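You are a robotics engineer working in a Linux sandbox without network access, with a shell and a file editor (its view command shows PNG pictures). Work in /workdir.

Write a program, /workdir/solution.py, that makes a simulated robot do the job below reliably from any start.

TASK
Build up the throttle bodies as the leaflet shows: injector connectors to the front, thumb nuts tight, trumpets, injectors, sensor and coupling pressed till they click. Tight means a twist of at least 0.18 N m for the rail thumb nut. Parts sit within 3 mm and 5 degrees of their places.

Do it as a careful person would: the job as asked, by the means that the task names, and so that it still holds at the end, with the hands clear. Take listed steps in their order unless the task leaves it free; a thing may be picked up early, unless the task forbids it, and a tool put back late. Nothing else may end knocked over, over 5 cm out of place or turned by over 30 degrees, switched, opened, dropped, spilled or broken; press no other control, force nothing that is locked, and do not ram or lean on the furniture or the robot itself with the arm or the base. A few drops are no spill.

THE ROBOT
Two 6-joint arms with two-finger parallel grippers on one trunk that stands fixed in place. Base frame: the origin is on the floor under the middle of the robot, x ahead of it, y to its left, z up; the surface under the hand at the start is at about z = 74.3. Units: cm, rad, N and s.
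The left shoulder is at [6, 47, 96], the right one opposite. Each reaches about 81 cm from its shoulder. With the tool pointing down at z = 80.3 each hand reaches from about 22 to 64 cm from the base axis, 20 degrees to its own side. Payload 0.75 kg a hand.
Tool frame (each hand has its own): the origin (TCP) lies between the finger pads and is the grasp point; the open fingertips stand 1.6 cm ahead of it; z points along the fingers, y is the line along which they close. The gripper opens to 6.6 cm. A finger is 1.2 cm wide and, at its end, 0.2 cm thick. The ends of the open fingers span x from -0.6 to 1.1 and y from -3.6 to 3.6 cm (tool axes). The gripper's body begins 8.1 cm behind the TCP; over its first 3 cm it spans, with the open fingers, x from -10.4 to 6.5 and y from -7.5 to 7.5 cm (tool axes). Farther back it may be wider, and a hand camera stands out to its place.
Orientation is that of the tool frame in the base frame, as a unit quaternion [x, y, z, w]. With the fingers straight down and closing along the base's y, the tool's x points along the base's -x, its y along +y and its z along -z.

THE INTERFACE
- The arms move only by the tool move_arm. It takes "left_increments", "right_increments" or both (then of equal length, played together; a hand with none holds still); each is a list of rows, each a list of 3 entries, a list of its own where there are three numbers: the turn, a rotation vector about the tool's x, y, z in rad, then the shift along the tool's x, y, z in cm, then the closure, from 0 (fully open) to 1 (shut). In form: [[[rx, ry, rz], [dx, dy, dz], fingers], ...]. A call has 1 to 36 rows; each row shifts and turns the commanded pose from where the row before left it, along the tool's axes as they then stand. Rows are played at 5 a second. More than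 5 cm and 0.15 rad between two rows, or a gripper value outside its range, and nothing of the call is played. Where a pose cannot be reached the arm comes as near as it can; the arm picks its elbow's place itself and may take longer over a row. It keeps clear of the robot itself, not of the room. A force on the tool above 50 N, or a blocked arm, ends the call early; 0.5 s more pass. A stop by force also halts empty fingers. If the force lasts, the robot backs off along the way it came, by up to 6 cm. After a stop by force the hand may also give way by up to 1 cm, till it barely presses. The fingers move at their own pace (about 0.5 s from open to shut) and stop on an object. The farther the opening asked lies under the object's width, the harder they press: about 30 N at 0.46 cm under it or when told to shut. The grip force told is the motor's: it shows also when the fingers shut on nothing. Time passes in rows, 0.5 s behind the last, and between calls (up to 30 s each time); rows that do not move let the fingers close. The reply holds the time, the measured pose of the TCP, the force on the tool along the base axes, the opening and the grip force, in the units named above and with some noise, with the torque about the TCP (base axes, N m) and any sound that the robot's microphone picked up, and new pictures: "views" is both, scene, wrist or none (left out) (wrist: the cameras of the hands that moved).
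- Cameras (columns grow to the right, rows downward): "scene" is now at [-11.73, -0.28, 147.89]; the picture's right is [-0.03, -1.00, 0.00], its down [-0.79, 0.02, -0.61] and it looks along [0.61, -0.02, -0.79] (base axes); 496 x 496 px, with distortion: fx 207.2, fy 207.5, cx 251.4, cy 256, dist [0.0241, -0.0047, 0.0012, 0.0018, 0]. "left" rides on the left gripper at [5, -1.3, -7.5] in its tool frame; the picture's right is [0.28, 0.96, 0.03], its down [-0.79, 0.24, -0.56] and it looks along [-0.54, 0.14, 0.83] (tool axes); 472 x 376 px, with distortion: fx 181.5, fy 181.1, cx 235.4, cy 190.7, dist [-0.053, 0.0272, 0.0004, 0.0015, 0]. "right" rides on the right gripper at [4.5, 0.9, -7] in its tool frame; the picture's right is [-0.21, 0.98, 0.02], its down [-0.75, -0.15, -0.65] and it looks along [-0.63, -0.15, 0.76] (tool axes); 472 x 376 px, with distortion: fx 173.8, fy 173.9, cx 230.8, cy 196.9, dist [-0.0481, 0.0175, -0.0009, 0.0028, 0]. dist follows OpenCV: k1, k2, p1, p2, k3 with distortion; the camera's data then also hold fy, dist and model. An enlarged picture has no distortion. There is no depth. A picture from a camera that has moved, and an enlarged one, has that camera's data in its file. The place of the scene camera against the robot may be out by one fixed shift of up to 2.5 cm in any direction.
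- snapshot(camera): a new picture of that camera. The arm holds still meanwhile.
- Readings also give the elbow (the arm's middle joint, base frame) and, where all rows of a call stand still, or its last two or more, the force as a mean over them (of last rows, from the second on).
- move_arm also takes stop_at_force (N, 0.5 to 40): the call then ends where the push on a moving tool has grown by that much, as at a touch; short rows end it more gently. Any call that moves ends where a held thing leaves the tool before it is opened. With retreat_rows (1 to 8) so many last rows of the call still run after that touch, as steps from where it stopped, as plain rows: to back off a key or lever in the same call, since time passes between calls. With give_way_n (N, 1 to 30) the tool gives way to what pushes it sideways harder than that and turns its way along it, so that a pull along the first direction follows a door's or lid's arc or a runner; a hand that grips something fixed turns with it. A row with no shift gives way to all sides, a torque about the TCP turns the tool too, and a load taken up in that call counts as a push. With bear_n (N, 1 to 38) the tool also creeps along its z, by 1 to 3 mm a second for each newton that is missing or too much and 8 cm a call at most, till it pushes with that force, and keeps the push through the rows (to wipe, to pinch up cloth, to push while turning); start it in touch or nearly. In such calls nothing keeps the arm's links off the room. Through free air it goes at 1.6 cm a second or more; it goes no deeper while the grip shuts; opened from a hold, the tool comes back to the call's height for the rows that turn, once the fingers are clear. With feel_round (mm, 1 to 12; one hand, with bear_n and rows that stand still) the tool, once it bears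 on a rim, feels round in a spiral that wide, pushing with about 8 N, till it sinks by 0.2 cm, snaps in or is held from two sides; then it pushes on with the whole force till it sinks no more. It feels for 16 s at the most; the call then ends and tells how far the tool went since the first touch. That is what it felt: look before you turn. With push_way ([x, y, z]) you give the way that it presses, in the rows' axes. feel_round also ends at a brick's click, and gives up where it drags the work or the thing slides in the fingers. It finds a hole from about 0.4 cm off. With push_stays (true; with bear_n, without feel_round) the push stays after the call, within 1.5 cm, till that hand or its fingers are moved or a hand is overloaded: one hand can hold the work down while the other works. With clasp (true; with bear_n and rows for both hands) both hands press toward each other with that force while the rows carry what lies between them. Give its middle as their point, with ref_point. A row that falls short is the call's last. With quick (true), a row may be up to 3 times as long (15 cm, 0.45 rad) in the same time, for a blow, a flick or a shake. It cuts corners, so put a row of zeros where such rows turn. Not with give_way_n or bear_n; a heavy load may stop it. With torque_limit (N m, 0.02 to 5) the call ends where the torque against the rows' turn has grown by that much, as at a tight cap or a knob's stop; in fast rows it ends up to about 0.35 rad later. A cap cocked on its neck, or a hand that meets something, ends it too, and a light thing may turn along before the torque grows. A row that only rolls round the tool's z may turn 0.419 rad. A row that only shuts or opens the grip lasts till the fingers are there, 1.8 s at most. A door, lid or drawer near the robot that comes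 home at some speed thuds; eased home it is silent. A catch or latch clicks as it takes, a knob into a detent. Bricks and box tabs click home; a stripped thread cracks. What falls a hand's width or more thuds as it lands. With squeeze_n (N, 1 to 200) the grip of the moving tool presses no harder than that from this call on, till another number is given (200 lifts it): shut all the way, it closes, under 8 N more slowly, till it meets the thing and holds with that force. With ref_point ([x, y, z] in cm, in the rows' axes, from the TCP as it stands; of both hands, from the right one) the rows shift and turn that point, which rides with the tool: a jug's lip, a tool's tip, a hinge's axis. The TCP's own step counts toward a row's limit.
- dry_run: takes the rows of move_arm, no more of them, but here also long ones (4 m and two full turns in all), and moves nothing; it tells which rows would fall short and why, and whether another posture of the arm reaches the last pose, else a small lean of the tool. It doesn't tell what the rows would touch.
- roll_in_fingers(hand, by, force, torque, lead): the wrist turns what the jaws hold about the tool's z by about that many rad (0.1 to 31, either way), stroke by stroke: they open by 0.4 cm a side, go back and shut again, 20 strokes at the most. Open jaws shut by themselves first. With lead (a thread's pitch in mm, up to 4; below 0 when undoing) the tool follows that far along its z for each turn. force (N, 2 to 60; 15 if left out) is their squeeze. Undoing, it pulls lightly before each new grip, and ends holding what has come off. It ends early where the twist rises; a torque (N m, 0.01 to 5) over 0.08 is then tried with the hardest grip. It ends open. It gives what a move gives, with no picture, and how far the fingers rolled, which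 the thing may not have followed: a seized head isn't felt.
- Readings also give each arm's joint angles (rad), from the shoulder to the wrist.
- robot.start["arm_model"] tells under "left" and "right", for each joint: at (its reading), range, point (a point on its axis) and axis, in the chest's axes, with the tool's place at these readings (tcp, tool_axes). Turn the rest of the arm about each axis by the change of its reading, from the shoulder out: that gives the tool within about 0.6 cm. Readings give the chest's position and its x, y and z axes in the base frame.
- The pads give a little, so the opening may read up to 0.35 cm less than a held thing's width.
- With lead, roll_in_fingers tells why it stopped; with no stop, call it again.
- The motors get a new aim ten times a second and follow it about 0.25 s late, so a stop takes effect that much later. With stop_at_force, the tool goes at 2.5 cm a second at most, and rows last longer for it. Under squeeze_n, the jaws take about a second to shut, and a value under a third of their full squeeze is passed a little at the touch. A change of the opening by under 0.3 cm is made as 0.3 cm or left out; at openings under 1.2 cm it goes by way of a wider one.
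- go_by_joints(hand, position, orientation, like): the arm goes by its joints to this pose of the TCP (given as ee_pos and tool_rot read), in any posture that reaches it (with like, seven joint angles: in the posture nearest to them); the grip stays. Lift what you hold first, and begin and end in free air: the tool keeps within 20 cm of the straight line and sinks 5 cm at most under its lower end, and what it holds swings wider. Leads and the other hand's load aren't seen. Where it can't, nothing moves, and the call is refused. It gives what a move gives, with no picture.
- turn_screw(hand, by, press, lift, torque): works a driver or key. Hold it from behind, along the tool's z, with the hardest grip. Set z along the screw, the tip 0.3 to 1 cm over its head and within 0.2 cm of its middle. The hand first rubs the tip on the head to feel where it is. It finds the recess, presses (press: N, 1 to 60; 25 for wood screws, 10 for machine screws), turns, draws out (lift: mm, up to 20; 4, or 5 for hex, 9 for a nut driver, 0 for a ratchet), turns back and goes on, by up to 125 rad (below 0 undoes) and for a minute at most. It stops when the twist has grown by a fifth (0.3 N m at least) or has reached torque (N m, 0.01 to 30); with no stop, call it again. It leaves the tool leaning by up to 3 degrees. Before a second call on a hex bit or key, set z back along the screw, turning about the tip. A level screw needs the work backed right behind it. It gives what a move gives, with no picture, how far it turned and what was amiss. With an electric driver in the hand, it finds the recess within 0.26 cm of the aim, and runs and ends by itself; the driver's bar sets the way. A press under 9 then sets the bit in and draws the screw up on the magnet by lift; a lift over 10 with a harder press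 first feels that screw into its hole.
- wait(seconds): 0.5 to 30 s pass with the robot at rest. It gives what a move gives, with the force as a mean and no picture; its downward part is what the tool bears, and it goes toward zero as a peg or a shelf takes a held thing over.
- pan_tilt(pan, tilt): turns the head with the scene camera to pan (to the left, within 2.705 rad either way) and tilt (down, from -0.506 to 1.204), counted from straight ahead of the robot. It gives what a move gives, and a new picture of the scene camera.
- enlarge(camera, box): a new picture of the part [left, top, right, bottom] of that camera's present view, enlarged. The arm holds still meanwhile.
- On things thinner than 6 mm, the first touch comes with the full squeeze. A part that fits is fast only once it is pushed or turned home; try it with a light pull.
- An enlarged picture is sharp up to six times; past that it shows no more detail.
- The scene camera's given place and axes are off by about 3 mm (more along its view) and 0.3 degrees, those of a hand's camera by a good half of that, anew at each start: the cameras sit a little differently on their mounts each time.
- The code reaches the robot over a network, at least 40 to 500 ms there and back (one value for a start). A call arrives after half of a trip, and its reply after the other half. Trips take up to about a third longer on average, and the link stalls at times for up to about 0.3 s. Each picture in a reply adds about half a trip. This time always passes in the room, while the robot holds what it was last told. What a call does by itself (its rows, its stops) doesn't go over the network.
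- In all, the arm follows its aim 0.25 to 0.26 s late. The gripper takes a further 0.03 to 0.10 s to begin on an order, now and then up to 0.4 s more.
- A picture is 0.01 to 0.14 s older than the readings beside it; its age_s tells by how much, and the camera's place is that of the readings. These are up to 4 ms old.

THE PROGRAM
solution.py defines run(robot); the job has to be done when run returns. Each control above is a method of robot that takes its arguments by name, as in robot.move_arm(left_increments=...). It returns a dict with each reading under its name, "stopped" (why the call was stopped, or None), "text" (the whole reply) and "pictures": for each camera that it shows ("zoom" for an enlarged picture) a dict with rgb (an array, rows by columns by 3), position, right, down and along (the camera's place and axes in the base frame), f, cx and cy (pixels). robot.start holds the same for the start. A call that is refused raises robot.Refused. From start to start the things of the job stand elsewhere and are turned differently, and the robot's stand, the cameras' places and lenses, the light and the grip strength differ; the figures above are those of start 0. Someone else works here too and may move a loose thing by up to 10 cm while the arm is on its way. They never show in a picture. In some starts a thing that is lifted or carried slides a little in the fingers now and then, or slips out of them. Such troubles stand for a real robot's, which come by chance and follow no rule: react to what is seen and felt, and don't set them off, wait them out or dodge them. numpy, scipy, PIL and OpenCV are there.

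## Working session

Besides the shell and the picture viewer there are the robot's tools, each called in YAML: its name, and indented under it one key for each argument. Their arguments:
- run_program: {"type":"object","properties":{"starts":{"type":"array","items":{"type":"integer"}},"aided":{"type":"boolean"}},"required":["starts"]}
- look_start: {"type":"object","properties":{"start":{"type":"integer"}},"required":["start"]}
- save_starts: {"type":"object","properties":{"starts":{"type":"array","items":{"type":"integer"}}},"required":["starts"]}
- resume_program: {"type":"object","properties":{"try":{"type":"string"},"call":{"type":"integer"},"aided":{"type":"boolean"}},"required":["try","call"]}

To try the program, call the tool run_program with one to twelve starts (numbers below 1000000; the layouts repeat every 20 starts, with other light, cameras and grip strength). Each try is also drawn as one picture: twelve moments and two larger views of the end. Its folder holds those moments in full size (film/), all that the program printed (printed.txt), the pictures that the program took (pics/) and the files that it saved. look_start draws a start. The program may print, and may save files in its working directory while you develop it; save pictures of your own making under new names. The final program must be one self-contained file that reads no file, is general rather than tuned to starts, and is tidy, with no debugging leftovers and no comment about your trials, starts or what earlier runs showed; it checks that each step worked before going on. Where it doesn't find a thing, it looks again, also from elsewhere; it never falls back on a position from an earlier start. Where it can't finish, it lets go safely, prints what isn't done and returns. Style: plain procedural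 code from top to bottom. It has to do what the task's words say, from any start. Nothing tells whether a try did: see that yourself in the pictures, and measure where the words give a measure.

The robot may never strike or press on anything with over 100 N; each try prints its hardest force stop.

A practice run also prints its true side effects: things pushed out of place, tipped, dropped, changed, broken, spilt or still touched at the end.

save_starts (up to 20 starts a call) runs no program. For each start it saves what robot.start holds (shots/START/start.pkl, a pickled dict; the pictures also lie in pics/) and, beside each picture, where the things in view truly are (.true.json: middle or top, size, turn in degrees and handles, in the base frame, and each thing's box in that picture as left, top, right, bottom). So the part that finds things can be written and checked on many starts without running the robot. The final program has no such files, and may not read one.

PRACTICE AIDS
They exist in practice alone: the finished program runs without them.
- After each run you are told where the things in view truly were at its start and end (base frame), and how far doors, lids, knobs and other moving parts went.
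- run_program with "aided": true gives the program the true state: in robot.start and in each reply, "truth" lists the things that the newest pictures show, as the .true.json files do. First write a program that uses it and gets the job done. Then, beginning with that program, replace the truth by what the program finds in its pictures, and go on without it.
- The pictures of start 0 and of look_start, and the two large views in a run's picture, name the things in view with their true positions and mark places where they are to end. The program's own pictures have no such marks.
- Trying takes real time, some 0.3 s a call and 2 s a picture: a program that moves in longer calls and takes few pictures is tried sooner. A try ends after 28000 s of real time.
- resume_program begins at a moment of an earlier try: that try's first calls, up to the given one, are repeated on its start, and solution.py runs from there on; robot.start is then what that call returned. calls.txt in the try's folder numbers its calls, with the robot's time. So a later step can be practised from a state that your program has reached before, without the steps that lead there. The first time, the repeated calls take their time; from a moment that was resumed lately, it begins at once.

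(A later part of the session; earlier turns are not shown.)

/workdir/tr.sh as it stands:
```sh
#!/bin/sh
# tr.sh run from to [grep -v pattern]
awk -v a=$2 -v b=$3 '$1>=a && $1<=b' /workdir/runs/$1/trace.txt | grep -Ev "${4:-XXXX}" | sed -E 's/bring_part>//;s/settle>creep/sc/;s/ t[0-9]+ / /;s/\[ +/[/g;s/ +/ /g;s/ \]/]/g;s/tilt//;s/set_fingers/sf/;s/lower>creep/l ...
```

View /workdir/tmp/a.png

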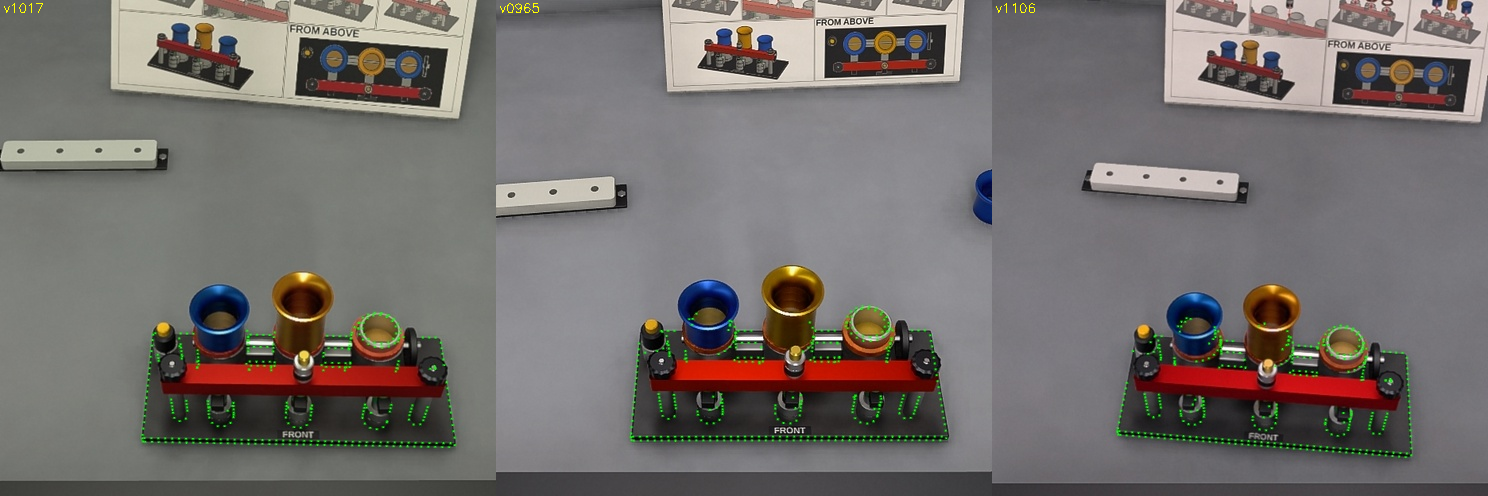

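```bash
cd /workdir && grep -n MARK runs/048_start259/trace.txt | tr '\n' ' '; ./tr.sh 048_start259 425 560 'still_there' | head -120
```

```text
22:57 MARK -2 126:193 MARK -1 172:239 MARK 0 227:294 MARK 1 289:357 MARK 2 340:409 MARK 3 681:776 MARK 4 425 pick>grip>sf l - p[-51.02 9.8 0.2] [-0.3 -1.7] yaw-81.1 F[2 1 1] gap1.92 g32.8 T-0.02 
426 pick>creep l rail p[-51.1 11.81 3.71] [0.3 -0.1] yaw-81.1 F[7 -1 -6] gap1.92 g33.2 T0.01 
427 SEE see_load l rail [0.09 0.3 0.48 1.08 0.07 -0.66] q 0.76
429 insert>travel l rail p[-0.14 -3.41 12.04] [-1.1 -0.8] yaw-179.8 F[1 -2 2] gap1.92 g32.7 T-0.05 
430 SEE see_bank l bank [-0.91 -0.36 0.2 0.56 0.54 0.72] q 0.58
431 SEE see_load l rail [-0.06 0.13 0.15 0.63 -0.52 0.21] q 0.83
432 SEE see_rail s bank [0.93 0.3 0.14 -0.02 -0.01 -0.85] q 0.61
434 insert>sc l rail p[-0.31 -3.45 10.59] [-3. -1.6] yaw179.6 F[0 2 0] gap1.92 g32.8 T-0.04 
435 insert>sc l rail p[0.06 -3.48 10.6] [-3.9 -1.4] yaw179.8 F[1 -3 3] gap1.92 g32.6 T-0.02 
436 insert>sc l rail p[0.02 -3.45 10.44] [-3.9 -1.5] yaw-179.8 F[1 -3 2] gap1.92 g32.8 T0.0 
437 seek>lo l rail p[-0.06 -3.46 10.31] [-3.6 -1.7] yaw-179.6 F[-6 10 0] gap1.92 g32.3 T-0.02 
438 seek>lo l rail p[-0.07 -3.42 10.07] [-3.7 -1.4] yaw-179.7 F[-3 4 4] gap1.92 g33.2 T0.03 
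439 seek>lo l rail p[-0.03 -3.37 10.07] [-3.7 -1.3] yaw-179.7 F[-5 10 5] gap1.92 g32.6 T0.08 
440 seek>lo l rail p[-0.02 -3.34 9.53] [-3.5 -1.4] yaw-179.7 F[-1 4 4] gap1.92 g33.2 T0.14 
441 seek>lo l rail p[0.03 -3.31 9.32] [-3.6 -1.4] yaw-179.9 F[0 1 3] gap1.92 g33.1 T0.2 
442 seek>lo l rail p[0.07 -3.27 9.19] [-3.5 -1.6] yaw180.0 F[-4 11 7] gap1.92 g33.2 T0.07 
443 insert>seek>creep l rail p[-0.08 -3.45 9.23] [-3. -1.2] yaw180.0 F[2 -7 -6] gap1.92 g33.0 T0.14 
444 seek>lo l rail p[-0.07 -3.44 9.19] [-3.1 -1.2] yaw180.0 F[2 -4 3] gap1.92 g32.7 T0.15 
445 seek>lo l rail p[-0.05 -3.43 9.18] [-3.1 -1.2] yaw179.9 F[3 -4 10] gap1.92 g33.1 T0.21 
446 insert>seek>creep l rail p[-0.08 -3.42 9.21] [-3. -1.2] yaw179.7 F[3 -8 -5] gap1.92 g33.5 T0.11 
447 seek>lo l rail p[-0.06 -3.42 9.18] [-3. -1.6] yaw179.9 F[-2 5 6] gap1.92 g32.8 T-0.11 
448 seek>lo l rail p[0.02 -3.4 9.16] [-3.3 -1.3] yaw-179.6 F[-2 2 14] gap1.92 g32.9 T-0.17 
449 insert>seek>creep l rail p[0.01 -3.39 9.19] [-3.3 -1.3] yaw-179.5 F[2 -2 -3] gap1.92 g33.3 T-0.01 
450 seek>lo l rail p[0.02 -3.36 9.17] [-3.4 -1.3] yaw-179.6 F[-6 9 5] gap1.92 g33.2 T0.15 
451 seek>lo l rail p[0.01 -3.26 9.16] [-3.5 -1.2] yaw179.7 F[-5 7 6] gap1.92 g33.2 T0.26 
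452 insert>seek>creep l rail p[-0.04 -3.31 9.2] [-3.2 -1.5] yaw179.6 F[3 -9 -5] gap1.92 g33.1 T0.13 
453 seek>lo l rail p[-0.01 -3.34 9.16] [-3.3 -1.4] yaw179.6 F[0 2 4] gap1.92 g33.2 T0.11 
454 seek>lo l rail p[-0.01 -3.41 9.15] [-3.1 -1.4] yaw179.9 F[-1 6 6] gap1.92 g33.2 T-0.02 
455 insert>seek>creep l rail p[-0.01 -3.5 9.18] [-3.1 -1.4] yaw-179.5 F[6 -12 -3] gap1.92 g33.3 T0.02 
456 seek>lo l rail p[0. -3.55 9.15] [-3.3 -0.9] yaw-179.2 F[-6 14 4] gap1.92 g32.8 T-0.09 
457 seek>lo l rail p[0.05 -3.48 9.14] [-3.2 -1.2] yaw-179.2 F[-4 8 13] gap1.92 g33.2 T-0.01 
458 insert>seek>creep l rail p[0.04 -3.19 9.22] [-3.3 -1.8] yaw179.8 F[5 -16 -4] gap1.92 g33.2 T0.1 
459 seek>lo l rail p[0.05 -3.22 9.16] [-3.6 -1.3] yaw179.6 F[0 -4 9] gap1.92 g32.8 T0.27 
460 insert>seek>creep l rail p[-0.08 -3.38 9.22] [-3. -1.3] yaw179.9 F[3 -11 -6] gap1.92 g32.3 T0.11 
461 seek>lo l rail p[-0.07 -3.44 9.17] [-3.1 -1.2] yaw180.0 F[-2 4 5] gap1.92 g33.2 T0.02 
462 seek>lo l rail p[-0.05 -3.4 9.13] [-3.2 -1.3] yaw-179.9 F[0 4 15] gap1.92 g32.5 T-0.1 
463 insert>seek>creep l rail p[-0.07 -3.41 9.16] [-3.1 -1.3] yaw-179.8 F[5 -8 -2] gap1.92 g33.4 T-0.27 
464 seek>lo l rail p[-0.06 -3.43 9.14] [-3. -1.7] yaw-179.5 F[1 -1 12] gap1.92 g32.6 T-0.27 
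465 insert>seek>creep l rail p[-0.08 -3.43 9.26] [-3.5 -1.] yaw-179.5 F[4 -11 -6] gap1.92 g33.1 T0.08 
466 seek>lo l rail p[-0.09 -3.33 9.17] [-3.2 -0.9] yaw179.6 F[-3 8 0] gap1.92 g32.9 T0.31 
467 seek>lo l rail p[-0.09 -3.32 9.16] [-3.2 -1.] yaw179.3 F[4 -6 7] gap1.92 g33.2 T0.35 
468 insert>creep l rail p[-0.42 -3.82 9.27] [-1.9 -1.2] yaw179.3 F[9 -21 -10] gap1.92 g33.0 T0.13 
469 insert>glide l rail p[-0.65 -3.7 11.48] [-0.3 -0.2] yaw-179.1 F[-4 9 -16] gap1.96 g33.5 T0.23 
470 SEE see_bank l bank [0.33 0.11 -0.43 -0.03 -0.03 -4.05] q 0.35
471 SEE bank_in s bank [1.18 0.55 0. -0. 0. -1.47] q 0.38
471 PRINT Trying again: the bank is not where it was
472 recover>relax l rail p[-0.57 -3.75 11.67] [-0.2 -0.2] yaw-178.8 F[0 -1 -6] gap1.96 g33.0 T0.06 
473 SEE see_load l rail [-0.02 -0.22 -0.27 8.67 -0.25 1.13] q 0.77
474 recover>glide l rail p[-0.99 -3.87 14.34] [10.3 0.8] yaw-176.0 F[2 1 -15] gap2.04 g32.9 T0.43 
478 survey>park>travel l rail p[-64.27 9.25 25.29] [-1.5 6.8] yaw-68.8 F[1 0 2] gap1.92 g33.7 T-0.03 
481 SEE bank_in s bank [-2.5 2.15 -0. -0. 0. -0.12] q 0.23
482 SEE identify bank [36.8 -7.9 79.] up 1.0 q 0.65
489 set_aside>put_down>travel l rail p[-34.84 -56.1 2.48] [0. 0.] yaw0.3 F[2 1 3] gap1.92 g32.2 T-0.05 
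490 put_down>sc l rail p[-34.82 -56.01 0.91] [-0.3 0.1] yaw0.3 F[1 1 4] gap1.92 g33.1 T-0.08 
491 put_down>lo l rail p[-34.83 -56.03 0.64] [0.1 0.4] yaw0.4 F[1 -1 4] gap1.92 g32.9 T-0.04 
492 put_down>lo l rail p[-34.78 -55.9 0.48] [-0.2 -0.2] yaw-0.3 F[0 1 10] gap1.92 g32.7 T-0.03 
493 put_down>draw_off>relax l rail p[-34.77 -55.9 0.51] [0.1 -0.4] yaw-0.2 F[-1 -1 3] gap1.92 g32.4 T0.02 
494 put_down>draw_off>sf l - p[-33.3 -55.58 0.56] [-7. 2.1] yaw-1.2 F[0 -3 2] gap3.15 g0.1 T-0.01 
495 put_down>draw_off>creep l - p[-33.15 -55.88 4.12] [-6.7 1.7] yaw-1.5 F[3 0 -6] gap3.22 g0.0 T0.02 
496 SEE shed_rail l rail [0.45 -0.05 0.01 0.8 2.26 -1.61] q 0.87
496 SEE shed_rail l rail [-0.32 -0.58 -0.62 -3.8 10.54 -0.74] q 0.67
497 survey>park>travel l - p[-32.76 -57.44 26.01] [0. -0.2] yaw-9.9 F[0 0 4] gap3.22 g0.0 T0.02 
500 SEE bank_in s bank [0.01 0.01 -0.02 -0.02 -0.02 0.11] q 0.67
501 pick>grip>travel l - p[-36.69 -55.98 5.66] [0.3 -0.1] yaw0.3 F[0 1 3] gap4.51 g0.0 T0.01 
502 SEE see_loose l rail [0.29 -0.11 0.15 0.32 0.25 -1.64] q 0.89
503 grip>sc l - p[-37.01 -55.8 3.43] [-0.4 -0.3] yaw-1.3 F[-2 0 3] gap3.22 g0.0 T-0.01 
504 grip>sc l - p[-37.37 -55.56 2.28] [-1.2 -0.2] yaw-1.6 F[-1 -1 2] gap3.22 g0.0 T0.05 
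505 grip>sc l - p[-37.21 -55.62 0.75] [-0.7 -0.1] yaw-1.6 F[-2 -1 3] gap3.22 g0.0 T-0.01 
506 pick>grip>sf l - p[-37.2 -55.61 0.74] [-0.7 -0.1] yaw-1.6 F[-3 -1 4] gap1.96 g32.8 T-0.02 
507 set_aside>pick>creep l rail p[-35.02 -55.62 4.51] [0.6 0.7] yaw-1.3 F[6 3 -6] gap1.96 g32.6 T0.04 
508 SEE see_load l rail [0.04 0.16 -0.1 1.31 -0.85 -0.79] q 0.69
509 set_aside>put_down>travel l rail p[-34.73 -56.07 2.36] [-0.4 0.] yaw0.4 F[1 0 1] gap1.96 g32.8 T0.0 
510 put_down>sc l rail p[-34.84 -56.04 0.83] [-0.1 0.3] yaw0.2 F[0 1 2] gap1.96 g33.1 T-0.01 
511 put_down>lo l rail p[-34.96 -55.95 0.45] [0.1 -0.1] yaw-0.2 F[0 1 2] gap1.96 g32.7 T-0.03 
512 put_down>lo l rail p[-34.9 -55.88 0.12] [0.2 -0.1] yaw0.3 F[-3 -2 3] gap1.96 g33.1 T0.02 
513 put_down>lo l rail p[-34.91 -55.89 0.11] [0.2 -0.1] yaw0.3 F[-2 -1 10] gap1.96 g32.3 T-0.02 
514 put_down>draw_off>relax l rail p[-34.9 -55.88 0.13] [0.1 -0.1] yaw0.3 F[-3 0 2] gap1.96 g33.3 T0.02 
515 put_down>draw_off>sf l - p[-36.89 -55.75 0.78] [0.5 1.1] yaw1.0 F[-2 -1 0] gap3.26 g0.1 T-0.02 
516 put_down>draw_off>creep l - p[-36.88 -55.75 4.24] [-0. 1.4] yaw1.0 F[2 1 -6] gap3.26 g0.0 T0.05 
517 SEE shed_rail l rail [0.09 -0.12 0.06 2.43 0.61 0.91] q 0.88
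517 SEE shed_rail l rail [-0.35 -0.49 -0.51 -2.94 10.62 1.13] q 0.72
518 survey>park>travel l - p[-33.03 -57.4 26.11] [-0.1 0.3] yaw-9.6 F[0 0 3] gap3.26 g0.1 T0.0 
521 SEE bank_in s bank [0. 0. -0.02 -0.02 -0.02 -0.01] q 0.67
522 pick>grip>travel l - p[-36.82 -56.12 5.59] [-0. -0.4] yaw0.3 F[1 0 3] gap4.55 g0.0 T0.0 
523 SEE see_loose l rail [0.05 -0.21 0.15 0.26 0.27 1.11] q 0.9
524 grip>sc l - p[-36.76 -55.88 3.44] [0.3 -0.5] yaw0.8 F[-3 0 3] gap3.26 g0.0 T-0.06 
525 grip>sc l - p[-36.84 -55.78 2.3] [0.2 -0.2] yaw1.2 F[-3 0 4] gap3.26 g0.1 T-0.08 
526 grip>sc l - p[-37.02 -55.71 0.77] [-0. 0.1] yaw1.7 F[-2 1 2] gap3.26 g0.1 T0.01 
527 pick>grip>sf l - p[-37.01 -55.73 0.75] [-0.1 -0.3] yaw1.8 F[-4 -1 4] gap1.96 g33.2 T0.03 
528 set_aside>pick>creep l rail p[-34.74 -55.69 4.56] [0.4 0.4] yaw1.4 F[7 2 -7] gap1.96 g32.8 T0.0 
529 SEE see_load l rail [-0.05 -0. 0.11 0.26 -0.77 -0.55] q 0.64
530 set_aside>put_down>travel l rail p[-34.72 -55.98 2.46] [-0.2 -0.2] yaw0.5 F[1 1 2] gap1.96 g33.2 T0.01 
531 put_down>sc l rail p[-34.91 -56.06 0.82] [0.3 0.4] yaw0.3 F[1 0 2] gap1.96 g32.9 T0.01 
532 put_down>lo l rail p[-34.79 -56.04 0.49] [-0.1 0.] yaw-0.1 F[-1 -1 2] gap1.96 g32.7 T-0.05 
533 put_down>lo l rail p[-34.99 -55.91 0.27] [0.5 -0.1] yaw0.0 F[-1 1 4] gap1.96 g33.3 T-0.04 
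534 put_down>lo l rail p[-35.01 -55.91 0.23] [0.6 -0.1] yaw0.0 F[-3 0 14] gap1.96 g33.3 T-0.1 
535 put_down>draw_off>relax l rail p[-35.03 -55.91 0.25] [0.7 -0.2] yaw-0.1 F[0 1 6] gap1.96 g33.0 T-0.05 
536 put_down>draw_off>sf l - p[-37.47 -55.89 0.77] [-0.5 -0.2] yaw1.0 F[1 1 0] gap3.26 g0.1 T-0.03 
537 put_down>draw_off>creep l - p[-37.43 -55.85 4.27] [-0.7 0.1] yaw1.1 F[5 2 -5] gap3.26 g0.0 T0.03 
538 SEE shed_rail l rail [0.24 0.03 0.08 3.18 1.3 0.42] q 0.88
538 SEE shed_rail l rail [0.13 -0.27 -0.01 3.25 1.82 0.66] q 0.5
539 survey>park>travel l - p[-33.03 -57.57 26.14] [0. -0.1] yaw-9.8 F[0 1 4] gap3.26 g0.2 T-0.05 
542 SEE bank_in s bank [-0. 0. -0.02 -0.02 -0.02 0.] q 0.67
543 pick>grip>travel l - p[-36.85 -55.96 5.54] [-0. -0.1] yaw0.3 F[1 0 3] gap4.55 g0.0 T-0.09 
544 SEE see_loose l rail [-0.2 0.84 -0.29 0.11 0.03 0.33] q 0.62
545 grip>sc l - p[-37.12 -56.63 3.25] [0.1 0.1] yaw0.1 F[1 0 3] gap3.26 g0.1 T-0.07 
546 grip>sc l - p[-37.35 -56.85 1.89] [-0.5 -0.1] yaw0.8 F[2 0 4] gap3.26 g0.0 T-0.01 
547 grip>sc l - p[-37.22 -56.94 0.48] [0.1 -0.3] yaw0.7 F[-4 -2 12] gap3.26 g0.8 T0.03 
548 pick>grip>relax l - p[-37.21 -56.94 0.51] [-0. -0.3] yaw0.9 F[-6 -2 2] gap3.26 g0.1 T0.01 
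549 pick>grip>sf l - p[-37.37 -56.97 0.57] [-0.2 -0.4] yaw0.8 F[-2 -1 0] gap1.96 g33.5 T-0.06 
550 set_aside>pick>creep l rail p[-35. -56.71 4.23] [0.3 -0.1] yaw0.5 F[8 2 -7] gap1.96 g32.7 T0.03 
551 SEE see_load l rail [-0.08 0.21 0.71 -0.76 1.09 -0.23] q 0.6
552 SEE see_load l rail [0.12 0.29 0.81 -1.09 1.78 -0.04] q 0.64
553 set_aside>put_down>travel l rail p[-34.76 -56.06 2.43] [-0.5 0.2] yaw-0.1 F[1 0 2] gap1.96 g32.8 T-0.02 
554 put_down>sc l rail p[-34.75 -56.07 0.91] [-0.4 0.] yaw0.0 F[-2 0 2] gap1.96 g33.0 T-0.07 
555 put_down>lo l rail p[-34.81 -55.89 0.51] [-0.3 0.1] yaw0.6 F[-1 0 1] gap1.96 g32.8 T0.02 
556 put_down>lo l rail p[-34.99 -55.88 0.24] [0.5 0.] yaw0.1 F[0 0 5] gap1.96 g32.7 T0.03 
557 put_down>lo l rail p[-35.03 -55.88 0.23] [0.4 -0.3] yaw0.1 F[-1 -1 11] gap1.96 g32.7 T-0.03 
558 put_down>draw_off>relax l rail p[-35.03 -55.88 0.24] [0.4 -0.4] yaw0.1 F[2 -1 5] gap1.96 g33.3 T0.0 
559 put_down>draw_off>sf l - p[-37.31 -55.62 0.51] [-2. 0.1] yaw0.9 F[2 -2 3] gap3.18 g0.1 T0.1 
```

```bash
cd /workdir && cat src/d_arms.py
```

```text
# ---------------------------------------------------------------- arms

SHOULDERS = {'left': np.array([6, 47, 96.0]), 'right': np.array([6, -47, 96.0])}
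LINKS = ((2, (0, 0, 0)), (1, (6, 0, 30)), (1, (20, 0, 0)), (0, (10, 0, 0)), (1, (10.5, 0, 0)), (0, (9.5, 0, 0)))
UPPER_ARM, FOREARM, HAND_LENGTH, STRETCH = np.hypot(6, 30), 30.0, 20.0, 59.3
LOWEST = np.array([-2.0, -0.9, 0.58, -2.6, 0.3, -2.85])
HIGHEST = np.array([2.0, 1.19, 2.6, 2.6, 2.05, 2.85])
STIFFNESS = np.array([180, 150, 250, 80, 110, 20.0])
OPEN, FINGERTIP = 6.6, np.array([0.3, 0, 1.616])


def forward_kinematics(hand, joints):
    """The tool's pose, and each joint's axis and place."""
    pose, axes, places = shift(*SHOULDERS[hand]), [], []
    for (axis, link), angle in zip(LINKS, joints - (0, 0, np.pi / 2, 0, 0, 0)):
        axes.append(pose[:3, axis])
        places.append(pose[:3, 3])
        pose = pose @ turn(*np.eye(3)[axis] * angle) @ shift(*link)
    return pose @ turn(y=np.pi / 2), np.array(axes), np.array(places)


def inverse_kinematics(hand, pose):
    wrist = apply(pose, (0, 0, -HAND_LENGTH)) - SHOULDERS[hand]
    span, waist = min(norm(wrist), UPPER_ARM + FOREARM - 0.01), bearing(wrist)
    rise = np.arctan2(wrist[2], norm(wrist[:2]))
    upper = rise + np.arccos((span ** 2 + UPPER_ARM ** 2 - FOREARM ** 2) / (2 * span * UPPER_ARM))
    fore = rise - np.arccos((span ** 2 + FOREARM ** 2 - UPPER_ARM ** 2) / (2 * span * FOREARM))
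    lift = np.arctan2(30, 6) - upper
    rest = turn(y=fore) @ turn(z=-waist) @ pose @ turn(y=-np.pi / 2)
    return np.array([waist, lift, np.pi / 2 - fore - lift, np.arctan2(rest[1, 0], -rest[2, 0]),
                     np.arccos(np.clip(rest[0, 0], -1, 1)), np.arctan2(rest[0, 1], rest[0, 2])])


def gravity_load(hand, joints):
    """The torque of the arm's own weight on each joint, in N m."""
    tool, axes, places = forward_kinematics(hand, joints)
    centres = np.vstack([(places[:-1] + places[1:]) / 2, apply(tool, (-1.5, 0, -10))])
    weights = np.triu(np.ones((6, 6))) * (0, 0.09, 0.031, 0.04, 0.012, 0.059)
    levers = weights @ centres - weights.sum(1)[:, None] * places
    return levers[:, 0] * axes[:, 1] - levers[:, 1] * axes[:, 0]


def true_pose(hand, joints, errors):
    """Where the tool truly is at these readings: with the joints' offsets and sag, and the misfit of the arm's foot."""
    sag = np.r_[0, errors[6:10], 0] * gravity_load(hand, joints)
    return nudge(errors[10:16], SHOULDERS[hand]) @ forward_kinematics(hand, joints + errors[:6] + sag)[0]


def joints_for(hand, pose):
    """The readings at which the tool truly has this pose."""
    errors = job.errors[hand]
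    joints = inverse_kinematics(hand, inverse(nudge(errors[10:16], SHOULDERS[hand])) @ pose) - errors[:6]
    return joints - np.r_[0, errors[6:10], 0] * gravity_load(hand, joints)


def shoulder(hand):
    """Where a shoulder truly is."""
    return SHOULDERS[hand] + job.errors[hand][10:13]


def nearest_hand(point, hands=HANDS):
    return min(hands, key=lambda hand: norm(shoulder(hand)[:2] - point[:2]))


def reachable(hand, pose):
    if not 20 < norm(apply(pose, (0, 0, -HAND_LENGTH)) - shoulder(hand)) < STRETCH:
        return False
    joints = joints_for(hand, pose)
    return bool((joints > LOWEST).all() and (joints < HIGHEST).all())


def read_pose(hand):
    return frame(Rotation.from_quat(job.reply[hand + '_tool_rot']).as_matrix(), job.reply[hand + '_ee_pos'])


def read_joints(hand):
    """The joint angles that best suit the readings of the tool's pose and of the elbow's place."""
    pose = read_pose(hand)
    joints = inverse_kinematics(hand, pose)
    _, axes, places = forward_kinematics(hand, joints)
    elbow = np.cross(axes, places[2] - places).T * (1, 1, 0, 0, 0, 0)
    slopes = np.vstack([jacobian(hand, joints, np.zeros(3)) * np.c_[[1, 1, 1, 5, 5, 5]], elbow])
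    return joints + np.linalg.lstsq(slopes, np.r_[np.zeros(6), job.reply[hand + '_elbow'] - places[2]], rcond=None)[0]


def tool_pose(hand):
    return true_pose(hand, read_joints(hand), job.errors[hand])


def held_pose(hand):
    return tool_pose(hand) @ inverse(job.arms[hand].grasp)


def finger_gap(hand):
    return job.reply[hand + '_finger_gap']


def twist(hand):
    return job.reply[hand + '_torque'][2]


def jacobian(hand, joints, point):
    """How a point of the tool frame shifts and turns with each joint."""
    tool, axes, places = forward_kinematics(hand, joints)
    return np.r_[np.cross(axes, apply(tool, point) - places).T, axes.T]


def rows_for(hand, aims, pace):
    """The rows that lead the motors' aim through a list of joint angles, by at most so many cm a row."""
    arm = job.arms[hand]
    rows, pose = [], forward_kinematics(hand, arm.aim)[0]
    for aim in aims:
        share, start = 0.0, arm.aim
        while share < 1:
            speed = jacobian(hand, arm.aim, np.zeros(3)) @ (aim - start)
            needed = max(norm(speed[:3]) / pace, norm(speed[3:]) / 0.12, abs(aim - start).max() / 0.15, 1e-6)
            share = min(1.0, share + (1 - share) / np.ceil(needed * (1 - share)) + 1e-9)
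            arm.aim = start + share * (aim - start)
            last, pose = pose, forward_kinematics(hand, arm.aim)[0]
            step = step_of(inverse(last) @ pose)
            rows.append([step[3:].tolist(), step[:3].tolist(), arm.closure])
    return rows


def play(rows, **options):
    """Plays the rows of one hand or both, and listens for a part that clicks home or pops off."""
    count = max(map(len, rows.values()))
    rows = {hand: [[[0] * 3, [0] * 3, job.arms[hand].closure]] * (count - len(rows[hand])) + rows[hand] for hand in rows}
    for first in range(0, count, 36):
        job.reply = job.robot.move_arm(**{hand + '_increments': rows[hand][first:first + 36] for hand in rows},
                                       **options)
        heard = str(job.reply.get('heard'))
        job.fastened = 'pop' not in heard and (job.fastened or 'snap' in heard or 'click' in heard)
        if job.reply['stopped'] or 'out of reach' in job.reply['text']:
            for hand in rows:
                job.arms[hand].aim = read_joints(hand)
            raise Trouble(f"a move was stopped: {job.reply['stopped'] or 'out of reach'}")


def command(hand, aims, pace=3.5, **options):
    play({hand: rows_for(hand, aims, pace)}, **options)


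def lag_scale(hand, joints):
    """Sag and friction grow with a joint's load."""
    return 1 + abs(gravity_load(hand, joints))


def aims_for(hand, path):
    """Aims that lie ahead of a path of joint readings by what each joint has lately lagged in that direction."""
    arm = job.arms[hand]
    aims, last, arm.run = [], read_joints(hand), np.zeros(6)
    for joints in path:
        change = joints - last
        arm.run = np.where(change * arm.run > 0, arm.run + change, change)
        ways = np.where(abs(arm.run) > 0.002, arm.run > 0, arm.ways)
        if (ways != arm.ways)[1:3].any():
            aims.append(last + arm.lags[ways, range(6)] * lag_scale(hand, last))
        aims.append(joints + arm.lags[ways, range(6)] * lag_scale(hand, joints))
        last, arm.ways = joints, ways
    return aims


def follow(hand, path, pace=3.5, **options):
    """Moves through joint readings in free air, and learns from how far the joints lag at the end."""
    arm, aims = job.arms[hand], aims_for(hand, path)
    command(hand, aims + aims[-1:], pace, **options)
    surprise = (arm.aim - read_joints(hand)) / lag_scale(hand, path[-1]) - arm.lags[arm.ways, range(6)]
    arm.lags[arm.ways, range(6)] += (abs(arm.run) > 0.015) * 0.3 * np.clip(surprise, -0.002, 0.002)
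    arm.friction = abs(job.reply[hand + '_contact_force'][2])


def touching(hand):
    return job.reply[hand + '_contact_force'][2] > job.arms[hand].friction + 5


def relax(*hands):
    """Takes the strain off the arms."""
    rows = {}
    for hand in hands:
        arm, joints = job.arms[hand], read_joints(hand)
        rows[hand] = rows_for(hand, np.linspace(arm.aim, joints + arm.lags.mean(0) * lag_scale(hand, joints), 3), 4)
    play(rows)


def glide(hand, pose, pace=1.0, **options):
    """Moves the tool along a straight line."""
    start = tool_pose(hand)
    step = step_of(pose @ inverse(start), start[:3, 3])
    count = int(max(norm(step[:3]) / pace, norm(step[3:]) / 0.1)) + 1
    path = [joints_for(hand, nudge(step * (k + 1) / count, start[:3, 3]) @ start) for k in range(count)]
    follow(hand, np.clip(path, LOWEST - 0.1, HIGHEST + 0.02), **options)


def fine_step(hand, joints, point, error):
    """The joint step that moves a point of the tool by an error while the elbow, which sticks, stays as it is."""
    weights = np.array([1, 1, 1, 2, 2, 2])
    slopes = jacobian(hand, joints, point) * weights[:, None] * (1, 1, 0, 1, 1, 1)
    return np.linalg.lstsq(slopes, error * weights, rcond=None)[0]


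def backed_off(hand, pose, offset):
    """The pose at this offset from which fine steps lead to the given one."""
    joints = joints_for(hand, pose)
    return true_pose(hand, joints + fine_step(hand, joints, FINGERTIP, np.r_[offset, 0, 0, 0]), job.errors[hand])


def pose_error(hand, pose, point):
    tool = tool_pose(hand)
    return step_of(pose @ inverse(tool), apply(tool, point))


def creep(hand, pose, point=FINGERTIP, **options):
    """One fine step toward a pose. The shoulder's play is taken up where it turns round; a small rise is left out."""
    arm, joints, error = job.arms[hand], read_joints(hand), pose_error(hand, pose, point)
    error[2] *= not 0 < error[2] < 0.25
    step, start = fine_step(hand, joints, point, error), arm.aim.copy()
    way = int(step[1] > 0)
    if abs(step[1]) > 0.001 and way != arm.ways[1]:
        start[1] = joints[1] + (0.9 * arm.lags[way, 1] + 0.1 * arm.lags[1 - way, 1]) * lag_scale(hand, joints)[1]
        arm.ways[1] = way
    count = int(norm(error[:3]) / 0.7) + 1
    command(hand, [start + step * min(k / count, 1) for k in range(count + 2)], **options)


def settle(hand, pose, point=FINGERTIP, within=0.05, slack=0.12):
    """Creeps until a point of the tool is within so many cm of its place sideways, and no higher than the slack."""
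    for _ in range(8):
        error = pose_error(hand, pose, point)
        if touching(hand) or norm(error[:2]) < within and -slack < error[2] < slack + 0.25:
            break
        creep(hand, pose, point)


def set_fingers(hand, gap, **options):
    job.arms[hand].closure = float(np.clip(1 - gap / OPEN, 0, 1))
    command(hand, [job.arms[hand].aim] * 2, **options)


def roll(hand, angle, step=0.4, **options):
    """Rolls the wrist alone."""
    count = int(abs(angle) / step) + 1
    job.arms[hand].aim = job.arms[hand].aim + (0, 0, 0, 0, 0, angle)
    play({hand: [[[0, 0, angle / count * (k < count)], [0, 0, 0], job.arms[hand].closure] for k in range(count + 2)]},
         **options)


def anchor(hand):
    """In free air: gives the motors a known aim, from which the rows then count."""
    arm, joints = job.arms[hand], read_joints(hand)
    aim = joints + arm.lags.mean(0) * lag_scale(hand, joints)
    pose = forward_kinematics(hand, aim)[0]
    job.reply = job.robot.go_by_joints(hand=hand, position=pose[:3, 3].tolist(), like=job.reply[hand + '_joint angles'],
                                       orientation=Rotation.from_matrix(pose[:3, :3]).as_quat().tolist())
    arm.aim = aim


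def pointing(way, lean=0.0, roll=0.0):
    """The tool's axes with the fingers leaning from straight down toward a bearing."""
    return turn(z=way) @ turn(y=np.pi - lean) @ turn(z=roll)


def rest_pose(hand):
    way = np.sign(SHOULDERS[hand][1]) * 20 * DEG
    return shift(*SHOULDERS[hand]) @ turn(z=way) @ shift(x=33, z=6) @ pointing(0)


def set_up(robot):
    """Starts the job's records, with each hand camera's lens and how it shows the bare table."""
    vars(job).clear()
    vars(job).update(robot=robot, reply=robot.start, scale=0.97, table=74.3, shapes={}, lenses={}, greys={}, arms={},
                     things=[], bank=None, fastened=False, shaken=False,
                     errors={'scene': np.zeros(3), 'left': np.zeros(22), 'right': np.zeros(22)})
    for hand in HANDS:
        job.lenses[hand] = robot.start['pictures'].get(hand) or robot.snapshot(camera=hand)['pictures'][hand]
        job.greys[hand] = np.median(job.lenses[hand]['rgb'][:250], (0, 1))
        job.arms[hand] = Record(mount=inverse(read_pose(hand)) @ given_pose(job.lenses[hand]), aim=read_joints(hand),
                                closure=0.0, friction=5.0, ways=np.ones(6, int), load=None, grasp=None,
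                                lags=np.array([[-2, -5.2, -3.4, -2, -1, -2], [2, -0.5, 0, 2, 1, 2]]) / 1000)


def clear_view():
    """Swings the arms out of the head camera's way and turns that to the table."""
    for hand in HANDS:
        anchor(hand)
        follow(hand, [joints_for(hand, rest_pose(hand))])
    job.lenses['scene'] = job.robot.pan_tilt(pan=0, tilt=0.88)['pictures']['scene']
    job.greys['scene'] = np.median(job.lenses['scene']['rgb'][200:300, 120:380], (0, 1))
```

```bash
cd /workdir && for d in runs/048* runs/043* runs/042*; do echo "$(basename $d) $(grep -E 'seek>lower>creep . rail' $d/trace.txt | wc -l) $(grep -E 'seek>lower>creep . rail' $d/trace.txt | sed -n '1p;$p' | sed -E 's/.* (.) rail p(.*) yaw.*/\1 \2/' | tr -s ' ' | tr '\n' ' ')"; done
```

```text
048_start241 27 l [ 0.12 -3.42 10.15] tilt[-0.5 0.1] l [ 0.29 -3.29 6.26] tilt[0.3 0.2] 
048_start243 14 l [-0.02 -3.41 9.93] tilt[-2.7 -1.1] l [ 0.08 -3.18 6.08] tilt[-1.7 -0.9] 
048_start245 0 
048_start246 56 l [-0.09 -2.93 9.74] tilt[-2.5 -1.9] l [-0.13 -3.1 5.73] tilt[-0.4 -0.1] 
048_start248 13 l [-0.1 -3.11 9.4 ] tilt[-3. -1.6] l [-0.04 -3.14 6.22] tilt[-1.8 -1.3] 
048_start249 0 
048_start250 16 l [-0.04 -3.25 10.29] tilt[-1.8 -0.7] l [ 0.05 -3.2 6.12] tilt[-0.8 -0.1] 
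048_start251 0 
048_start253 19 r [-0.09 -3.18 9.87] tilt[0.7 0.1] r [ 0.03 -3.21 6.37] tilt[-1.2 0.2] 
048_start254 24 l [ 0.07 -3.37 10.45] tilt[-2.5 -1.5] l [ 0.04 -3.15 6.62] tilt[-1.8 -0.8] 
048_start258 28 l [-0.02 -3.45 10.72] tilt[-1.5 -0.4] l [ 0.19 -3.19 6.57] tilt[-0.4 0. ] 
048_start259 22 l [-0.06 -3.46 10.31] tilt[-3.6 -1.7] l [-0.09 -3.32 9.16] tilt[-3.2 -1. ] 
043_start115 0 
043_start211 0 
043_start212 0 
043_start217 0 
043_start231 0 
043_start233 0 
042_start221 22 l [ 0.01 -3.35 10.3 ] tilt[-2.7 -1.6] l [-0.11 -3.12 6.32] tilt[-1.3 -1.2] 
042_start222 14 l [-0.12 -3.25 10.14] tilt[-2.4 -1.2] l [ 0.04 -3.35 6.29] tilt[-1.2 -0.8] 
042_start224 11 l [ 0.02 -3.21 10.13] tilt[-2.9 -1.5] l [-0. -3.18 6.91] tilt[-1.8 -0.9] 
042_start226 0 
042_start231 23 l [ 0.01 -2.99 10.06] tilt[-1.4 -1. ] l [ 0.08 -3.13 6.42] tilt[ 0.1 -0. ] 
042_start233 61 r [-0.05 -3.21 9.72] tilt[ 3. -1.2] r [-0.06 -2.86 6.09] tilt[ 1.4 -0.4] 
042_start236 20 l [-0.04 -3.2 10.06] tilt[-1.3 -1. ] l [ 0.1 -3.1 6.34] tilt[-0.4 0. ] 
042_start237 21 l [-0.02 -3.29 10.62] tilt[-0. 0.1] l [ 0.18 -3.21 6.4 ] tilt[1. 0.6] 
```

```bash
cd /workdir && grep -E ' rail|see_bank' runs/048_start246/trace.txt | awk '$1>440 && $1<600' | sed -E 's/ t[0-9]+ / /;s/\[ +/[/g;s/ +/ /g;s/ gap.*//;s/seek>lower>creep/lo/;s/insert>seek>creep/up/' | cut -c1-100 | awk 'NR>8' | head -100
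```

```text
480 SEE see_bank l bank [0.06 -0.08 0.33 0.45 0.44 -0.14] q 0.65
481 SEE see_load l rail [0.02 -0.26 -0.02 -1.05 -1.38 -0.45] q 0.84
484 insert>settle>creep l rail p[-0.09 -3.35 9.84] tilt[-2.4 -0.9] yaw-179.7 F[-1 0 1]
485 insert>settle>creep l rail p[-0.02 -3.31 9.75] tilt[-2.7 -1. ] yaw-179.5 F[0 -2 0]
486 insert>settle>creep l rail p[-0.04 -3. 9.79] tilt[-2.6 -1.7] yaw-179.2 F[6 -11 -2]
487 insert>settle>creep l rail p[0.05 -3.06 10.03] tilt[-2.9 -1.8] yaw-179.2 F[5 -9 -4]
488 insert>settle>creep l rail p[-0.12 -3.39 10.01] tilt[-2.5 -1. ] yaw-179.6 F[1 -4 -4]
489 insert>settle>creep l rail p[-0.04 -3.25 10.02] tilt[-2.9 -0.9] yaw-179.9 F[4 -9 -3]
490 lo l rail p[-0.09 -2.93 9.74] tilt[-2.5 -1.9] yaw-179.3 F[0 -1 0]
491 lo l rail p[-0. -3.14 9.54] tilt[-3. -0.9] yaw-179.5 F[0 0 2]
492 lo l rail p[0.01 -3.12 9.49] tilt[-2.7 -1.1] yaw-179.3 F[0 1 6]
493 lo l rail p[0.02 -3.15 9.23] tilt[-2.6 -1.3] yaw-179.6 F[1 -1 4]
494 lo l rail p[-0.02 -3.14 9.05] tilt[-2.2 -1.4] yaw-179.5 F[0 -1 6]
495 lo l rail p[-0.01 -3.15 9.06] tilt[-2.5 -1.2] yaw-179.5 F[-5 11 10]
496 up l rail p[-0.08 -3.15 9.3 ] tilt[-2.6 -1.1] yaw-179.9 F[5 -9 -4]
497 lo l rail p[-0.17 -3.1 9.13] tilt[-2. -1.3] yaw-179.5 F[-4 7 0]
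498 lo l rail p[-0.11 -3.22 9.07] tilt[-2.3 -1.1] yaw-179.7 F[0 1 3]
499 lo l rail p[0.01 -3.22 9.08] tilt[-2.8 -0.7] yaw-179.9 F[-1 5 6]
500 up l rail p[0.09 -3.07 9.37] tilt[-2.7 -1.7] yaw-179.1 F[3 -7 -4]
501 lo l rail p[0.17 -3.11 9.3 ] tilt[-2.8 -1.7] yaw-179.1 F[2 -1 2]
502 lo l rail p[0.1 -3.28 9.07] tilt[-2.8 -0.9] yaw-179.3 F[-2 5 3]
503 lo l rail p[0.13 -3.23 9.07] tilt[-2.9 -1. ] yaw-179.1 F[0 4 8]
504 up l rail p[-0.07 -3.06 9.19] tilt[-2.3 -1.5] yaw-179.0 F[2 -5 -5]
505 lo l rail p[-0.14 -3.01 9.09] tilt[-2.6 -1.1] yaw180.0 F[-3 7 0]
506 lo l rail p[-0.15 -2.94 9.04] tilt[-2.3 -1.5] yaw179.9 F[-4 7 4]
507 lo l rail p[-0.13 -2.94 9.03] tilt[-2.5 -1. ] yaw180.0 F[-1 4 6]
508 up l rail p[-0.11 -3.41 9.18] tilt[-1.8 -1. ] yaw-179.2 F[2 -2 -4]
509 lo l rail p[0.09 -3.43 9.07] tilt[-2.3 -1.2] yaw-179.7 F[-3 5 3]
510 lo l rail p[0.26 -3.32 9.06] tilt[-3. -1.1] yaw-179.8 F[0 -1 6]
511 lo l rail p[0.25 -3.3 9.06] tilt[-2.5 -1.2] yaw-179.8 F[-5 7 6]
512 up l rail p[-0.15 -2.94 9.09] tilt[-2.2 -1.2] yaw-179.2 F[6 -11 -4]
513 lo l rail p[-0.07 -2.86 9.03] tilt[-2.4 -1.3] yaw-178.5 F[2 -2 4]
514 lo l rail p[-0.03 -2.84 9.02] tilt[-2.6 -1.4] yaw-178.5 F[-1 5 7]
515 up l rail p[-0.22 -3.18 9.19] tilt[-1.9 -0.7] yaw-179.9 F[0 0 -5]
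516 lo l rail p[-0.17 -3.27 9.05] tilt[-2.3 -0.7] yaw179.6 F[-2 5 4]
517 lo l rail p[-0.17 -3.27 9.04] tilt[-2.1 -0.6] yaw179.6 F[-3 8 7]
518 up l rail p[0.1 -3.23 9.06] tilt[-2.3 -1.9] yaw180.0 F[4 -6 -3]
519 lo l rail p[0.15 -3.22 9.04] tilt[-2.5 -1.3] yaw-179.9 F[-1 5 4]
520 lo l rail p[0.21 -3.17 8.64] tilt[-2.2 -1. ] yaw-178.7 F[-2 6 3]
521 lo l rail p[0.27 -3.17 8.46] tilt[-2.2 -1.2] yaw-178.8 F[0 3 4]
522 lo l rail p[0.28 -3.18 8.35] tilt[-2.3 -1.2] yaw-179.0 F[1 0 6]
523 lo l rail p[0.25 -3.18 8.19] tilt[-2.2 -0.9] yaw-179.1 F[-3 6 6]
524 lo l rail p[0.26 -3.17 8.19] tilt[-2.2 -0.9] yaw-179.1 F[-4 9 8]
525 up l rail p[0.16 -3.26 8.19] tilt[-2. -0.7] yaw-179.3 F[5 -12 -7]
526 lo l rail p[0.18 -3.28 8.16] tilt[-2. -0.7] yaw-179.4 F[-4 2 2]
527 lo l rail p[0.17 -3.28 8.16] tilt[-2. -0.7] yaw-179.4 F[-3 -4 5]
528 up l rail p[-0.34 -3.23 8.17] tilt[-1.1 -0.5] yaw179.0 F[2 -14 -6]
529 lo l rail p[-0.31 -3.24 8.13] tilt[-1.2 -0.5] yaw178.9 F[-1 -6 5]
530 lo l rail p[-0.3 -3.24 8.12] tilt[-1.3 -0.5] yaw178.7 F[-2 2 10]
531 bring_part>insert>creep l rail p[-0.41 -3.4 8.19] tilt[-0.6 -0.8] yaw-179.9 F[3 -12 -14]
532 bring_part>insert>glide l rail p[-0.97 -3.38 8.76] tilt[1.1 0.8] yaw-178.9 F[2 -1 -18]
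533 SEE see_bank l bank [0.44 0.6 0.23 0.85 0.24 -4.58] q 0.39
535 SEE see_load l rail [0.07 -0.18 0.19 4.19 -0.92 0.51] q 0.82
538 bring_part>insert>glide l rail p[-0.27 -3.09 11.47] tilt[-1.1 -1.3] yaw-179.0 F[6 -10 -2]
539 SEE see_bank l bank [-0.39 0.26 0.33 0.46 0.3 0.39] q 0.7
540 SEE see_load l rail [-0.13 -0.11 0.11 -2.13 0.14 -0.18] q 0.83
543 insert>settle>creep l rail p[-0.18 -3.01 9.95] tilt[-2. -1.] yaw-179.6 F[0 1 0]
544 insert>settle>creep l rail p[-0.18 -3.16 9.77] tilt[-1.7 -1.1] yaw-179.1 F[-1 4 0]
545 insert>settle>creep l rail p[-0.14 -3.2 9.79] tilt[-1.5 -1. ] yaw-179.3 F[2 -5 -5]
546 insert>settle>creep l rail p[-0.06 -3.28 9.94] tilt[-2. -0.8] yaw-179.6 F[0 -1 -7]
547 insert>settle>creep l rail p[0.03 -3.04 10.27] tilt[-2.2 -1.5] yaw-179.1 F[6 -8 -4]
548 insert>settle>creep l rail p[0.15 -3.19 10.13] tilt[-2.4 -1.5] yaw-179.7 F[-2 3 0]
549 insert>settle>creep l rail p[0.08 -3.2 10.04] tilt[-2.2 -1.3] yaw-179.5 F[-2 2 0]
550 insert>settle>creep l rail p[-0.22 -3.11 9.95] tilt[-1.3 -1.4] yaw-179.0 F[-2 4 0]
551 lo l rail p[-0.15 -3.38 9.45] tilt[-1.6 -0.5] yaw-179.8 F[-4 6 0]
552 lo l rail p[0.02 -3.1 9.38] tilt[-2.1 -1.1] yaw-179.2 F[-4 4 3]
553 lo l rail p[0.11 -3.03 9.23] tilt[-2.1 -1.1] yaw-179.3 F[-2 2 4]
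554 lo l rail p[0.05 -3.01 9.01] tilt[-1.8 -1.2] yaw-179.4 F[-4 7 4]
555 lo l rail p[0.06 -3.01 8.97] tilt[-1.9 -1.2] yaw-179.4 F[-2 1 5]
556 lo l rail p[0.07 -2.99 8.76] tilt[-1.2 -1.1] yaw-179.4 F[-2 4 5]
557 lo l rail p[0.04 -3.02 8.62] tilt[-1.3 -1. ] yaw-179.3 F[0 0 8]
558 up l rail p[-0.09 -3.29 8.84] tilt[-1.2 -0.2] yaw-179.5 F[5 -10 -5]
559 lo l rail p[-0.08 -3.34 8.79] tilt[-1.3 -0.2] yaw-179.6 F[1 -3 0]
560 lo l rail p[-0.07 -3.22 8.62] tilt[-1.2 -0.7] yaw179.7 F[1 -3 4]
561 lo l rail p[-0.06 -3.19 8.44] tilt[-0.9 -1. ] yaw179.6 F[0 -2 6]
562 lo l rail p[-0.02 -3.19 8.24] tilt[-1.4 -0.8] yaw179.8 F[2 -2 8]
563 up l rail p[-0.04 -3.21 8.27] tilt[-1.1 -1. ] yaw-179.9 F[5 -12 -8]
564 lo l rail p[-0.01 -3.24 8.23] tilt[-1.2 -0.9] yaw-179.8 F[-1 4 4]
565 lo l rail p[0.02 -3.22 8.22] tilt[-1.2 -0.9] yaw-179.5 F[-4 11 10]
566 up l rail p[-0.01 -3.18 8.25] tilt[-1.1 -0.9] yaw-179.3 F[2 -4 -5]
567 lo l rail p[-0.05 -3.02 7.97] tilt[-1.3 -0.6] yaw-179.8 F[-5 5 0]
568 lo l rail p[0.01 -3.04 7.74] tilt[-1.7 -0.4] yaw180.0 F[0 -2 2]
569 lo l rail p[-0.02 -3.04 7.56] tilt[-1.4 -0.6] yaw-179.8 F[-3 0 2]
570 lo l rail p[-0.03 -3.08 7.41] tilt[-1.1 -0.5] yaw-179.8 F[-2 -2 1]
571 lo l rail p[-0.04 -3.05 7.19] tilt[-0.8 -0.7] yaw-179.7 F[-4 1 2]
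572 lo l rail p[-0.04 -3.06 6.94] tilt[-0.8 -0.6] yaw179.9 F[-2 -5 2]
573 lo l rail p[-0.09 -3.07 6.6 ] tilt[-0.9 -0.5] yaw179.7 F[-1 -4 3]
574 lo l rail p[-0.09 -3.06 6.56] tilt[-0.7 -0.3] yaw179.7 F[-6 4 6]
575 lo l rail p[-0.12 -3.08 6.08] tilt[-0.4 -0.3] yaw179.6 F[-2 -4 5]
576 lo l rail p[-0.13 -3.09 5.86] tilt[-0.2 -0.4] yaw179.6 F[-1 -6 5]
577 lo l rail p[-0.13 -3.1 5.73] tilt[-0.4 -0.1] yaw179.5 F[-1 -3 11]
578 insert>draw_off>relax l rail p[-0.14 -3.1 5.76] tilt[-0.6 -0.1] yaw179.5 F[-1 0 -2]
585 SEE see_bank r bank [0.2 0.72 0.22 0.33 0.11 -0.81] q 0.69
586 SEE inspect r rail [0.12 0.13 -1.65 -1.38 -5.19 0.22] q 0.85
586 SITS rail [-0.11 -2.88 6.19] [-1.3 -5.4] 179.7
```

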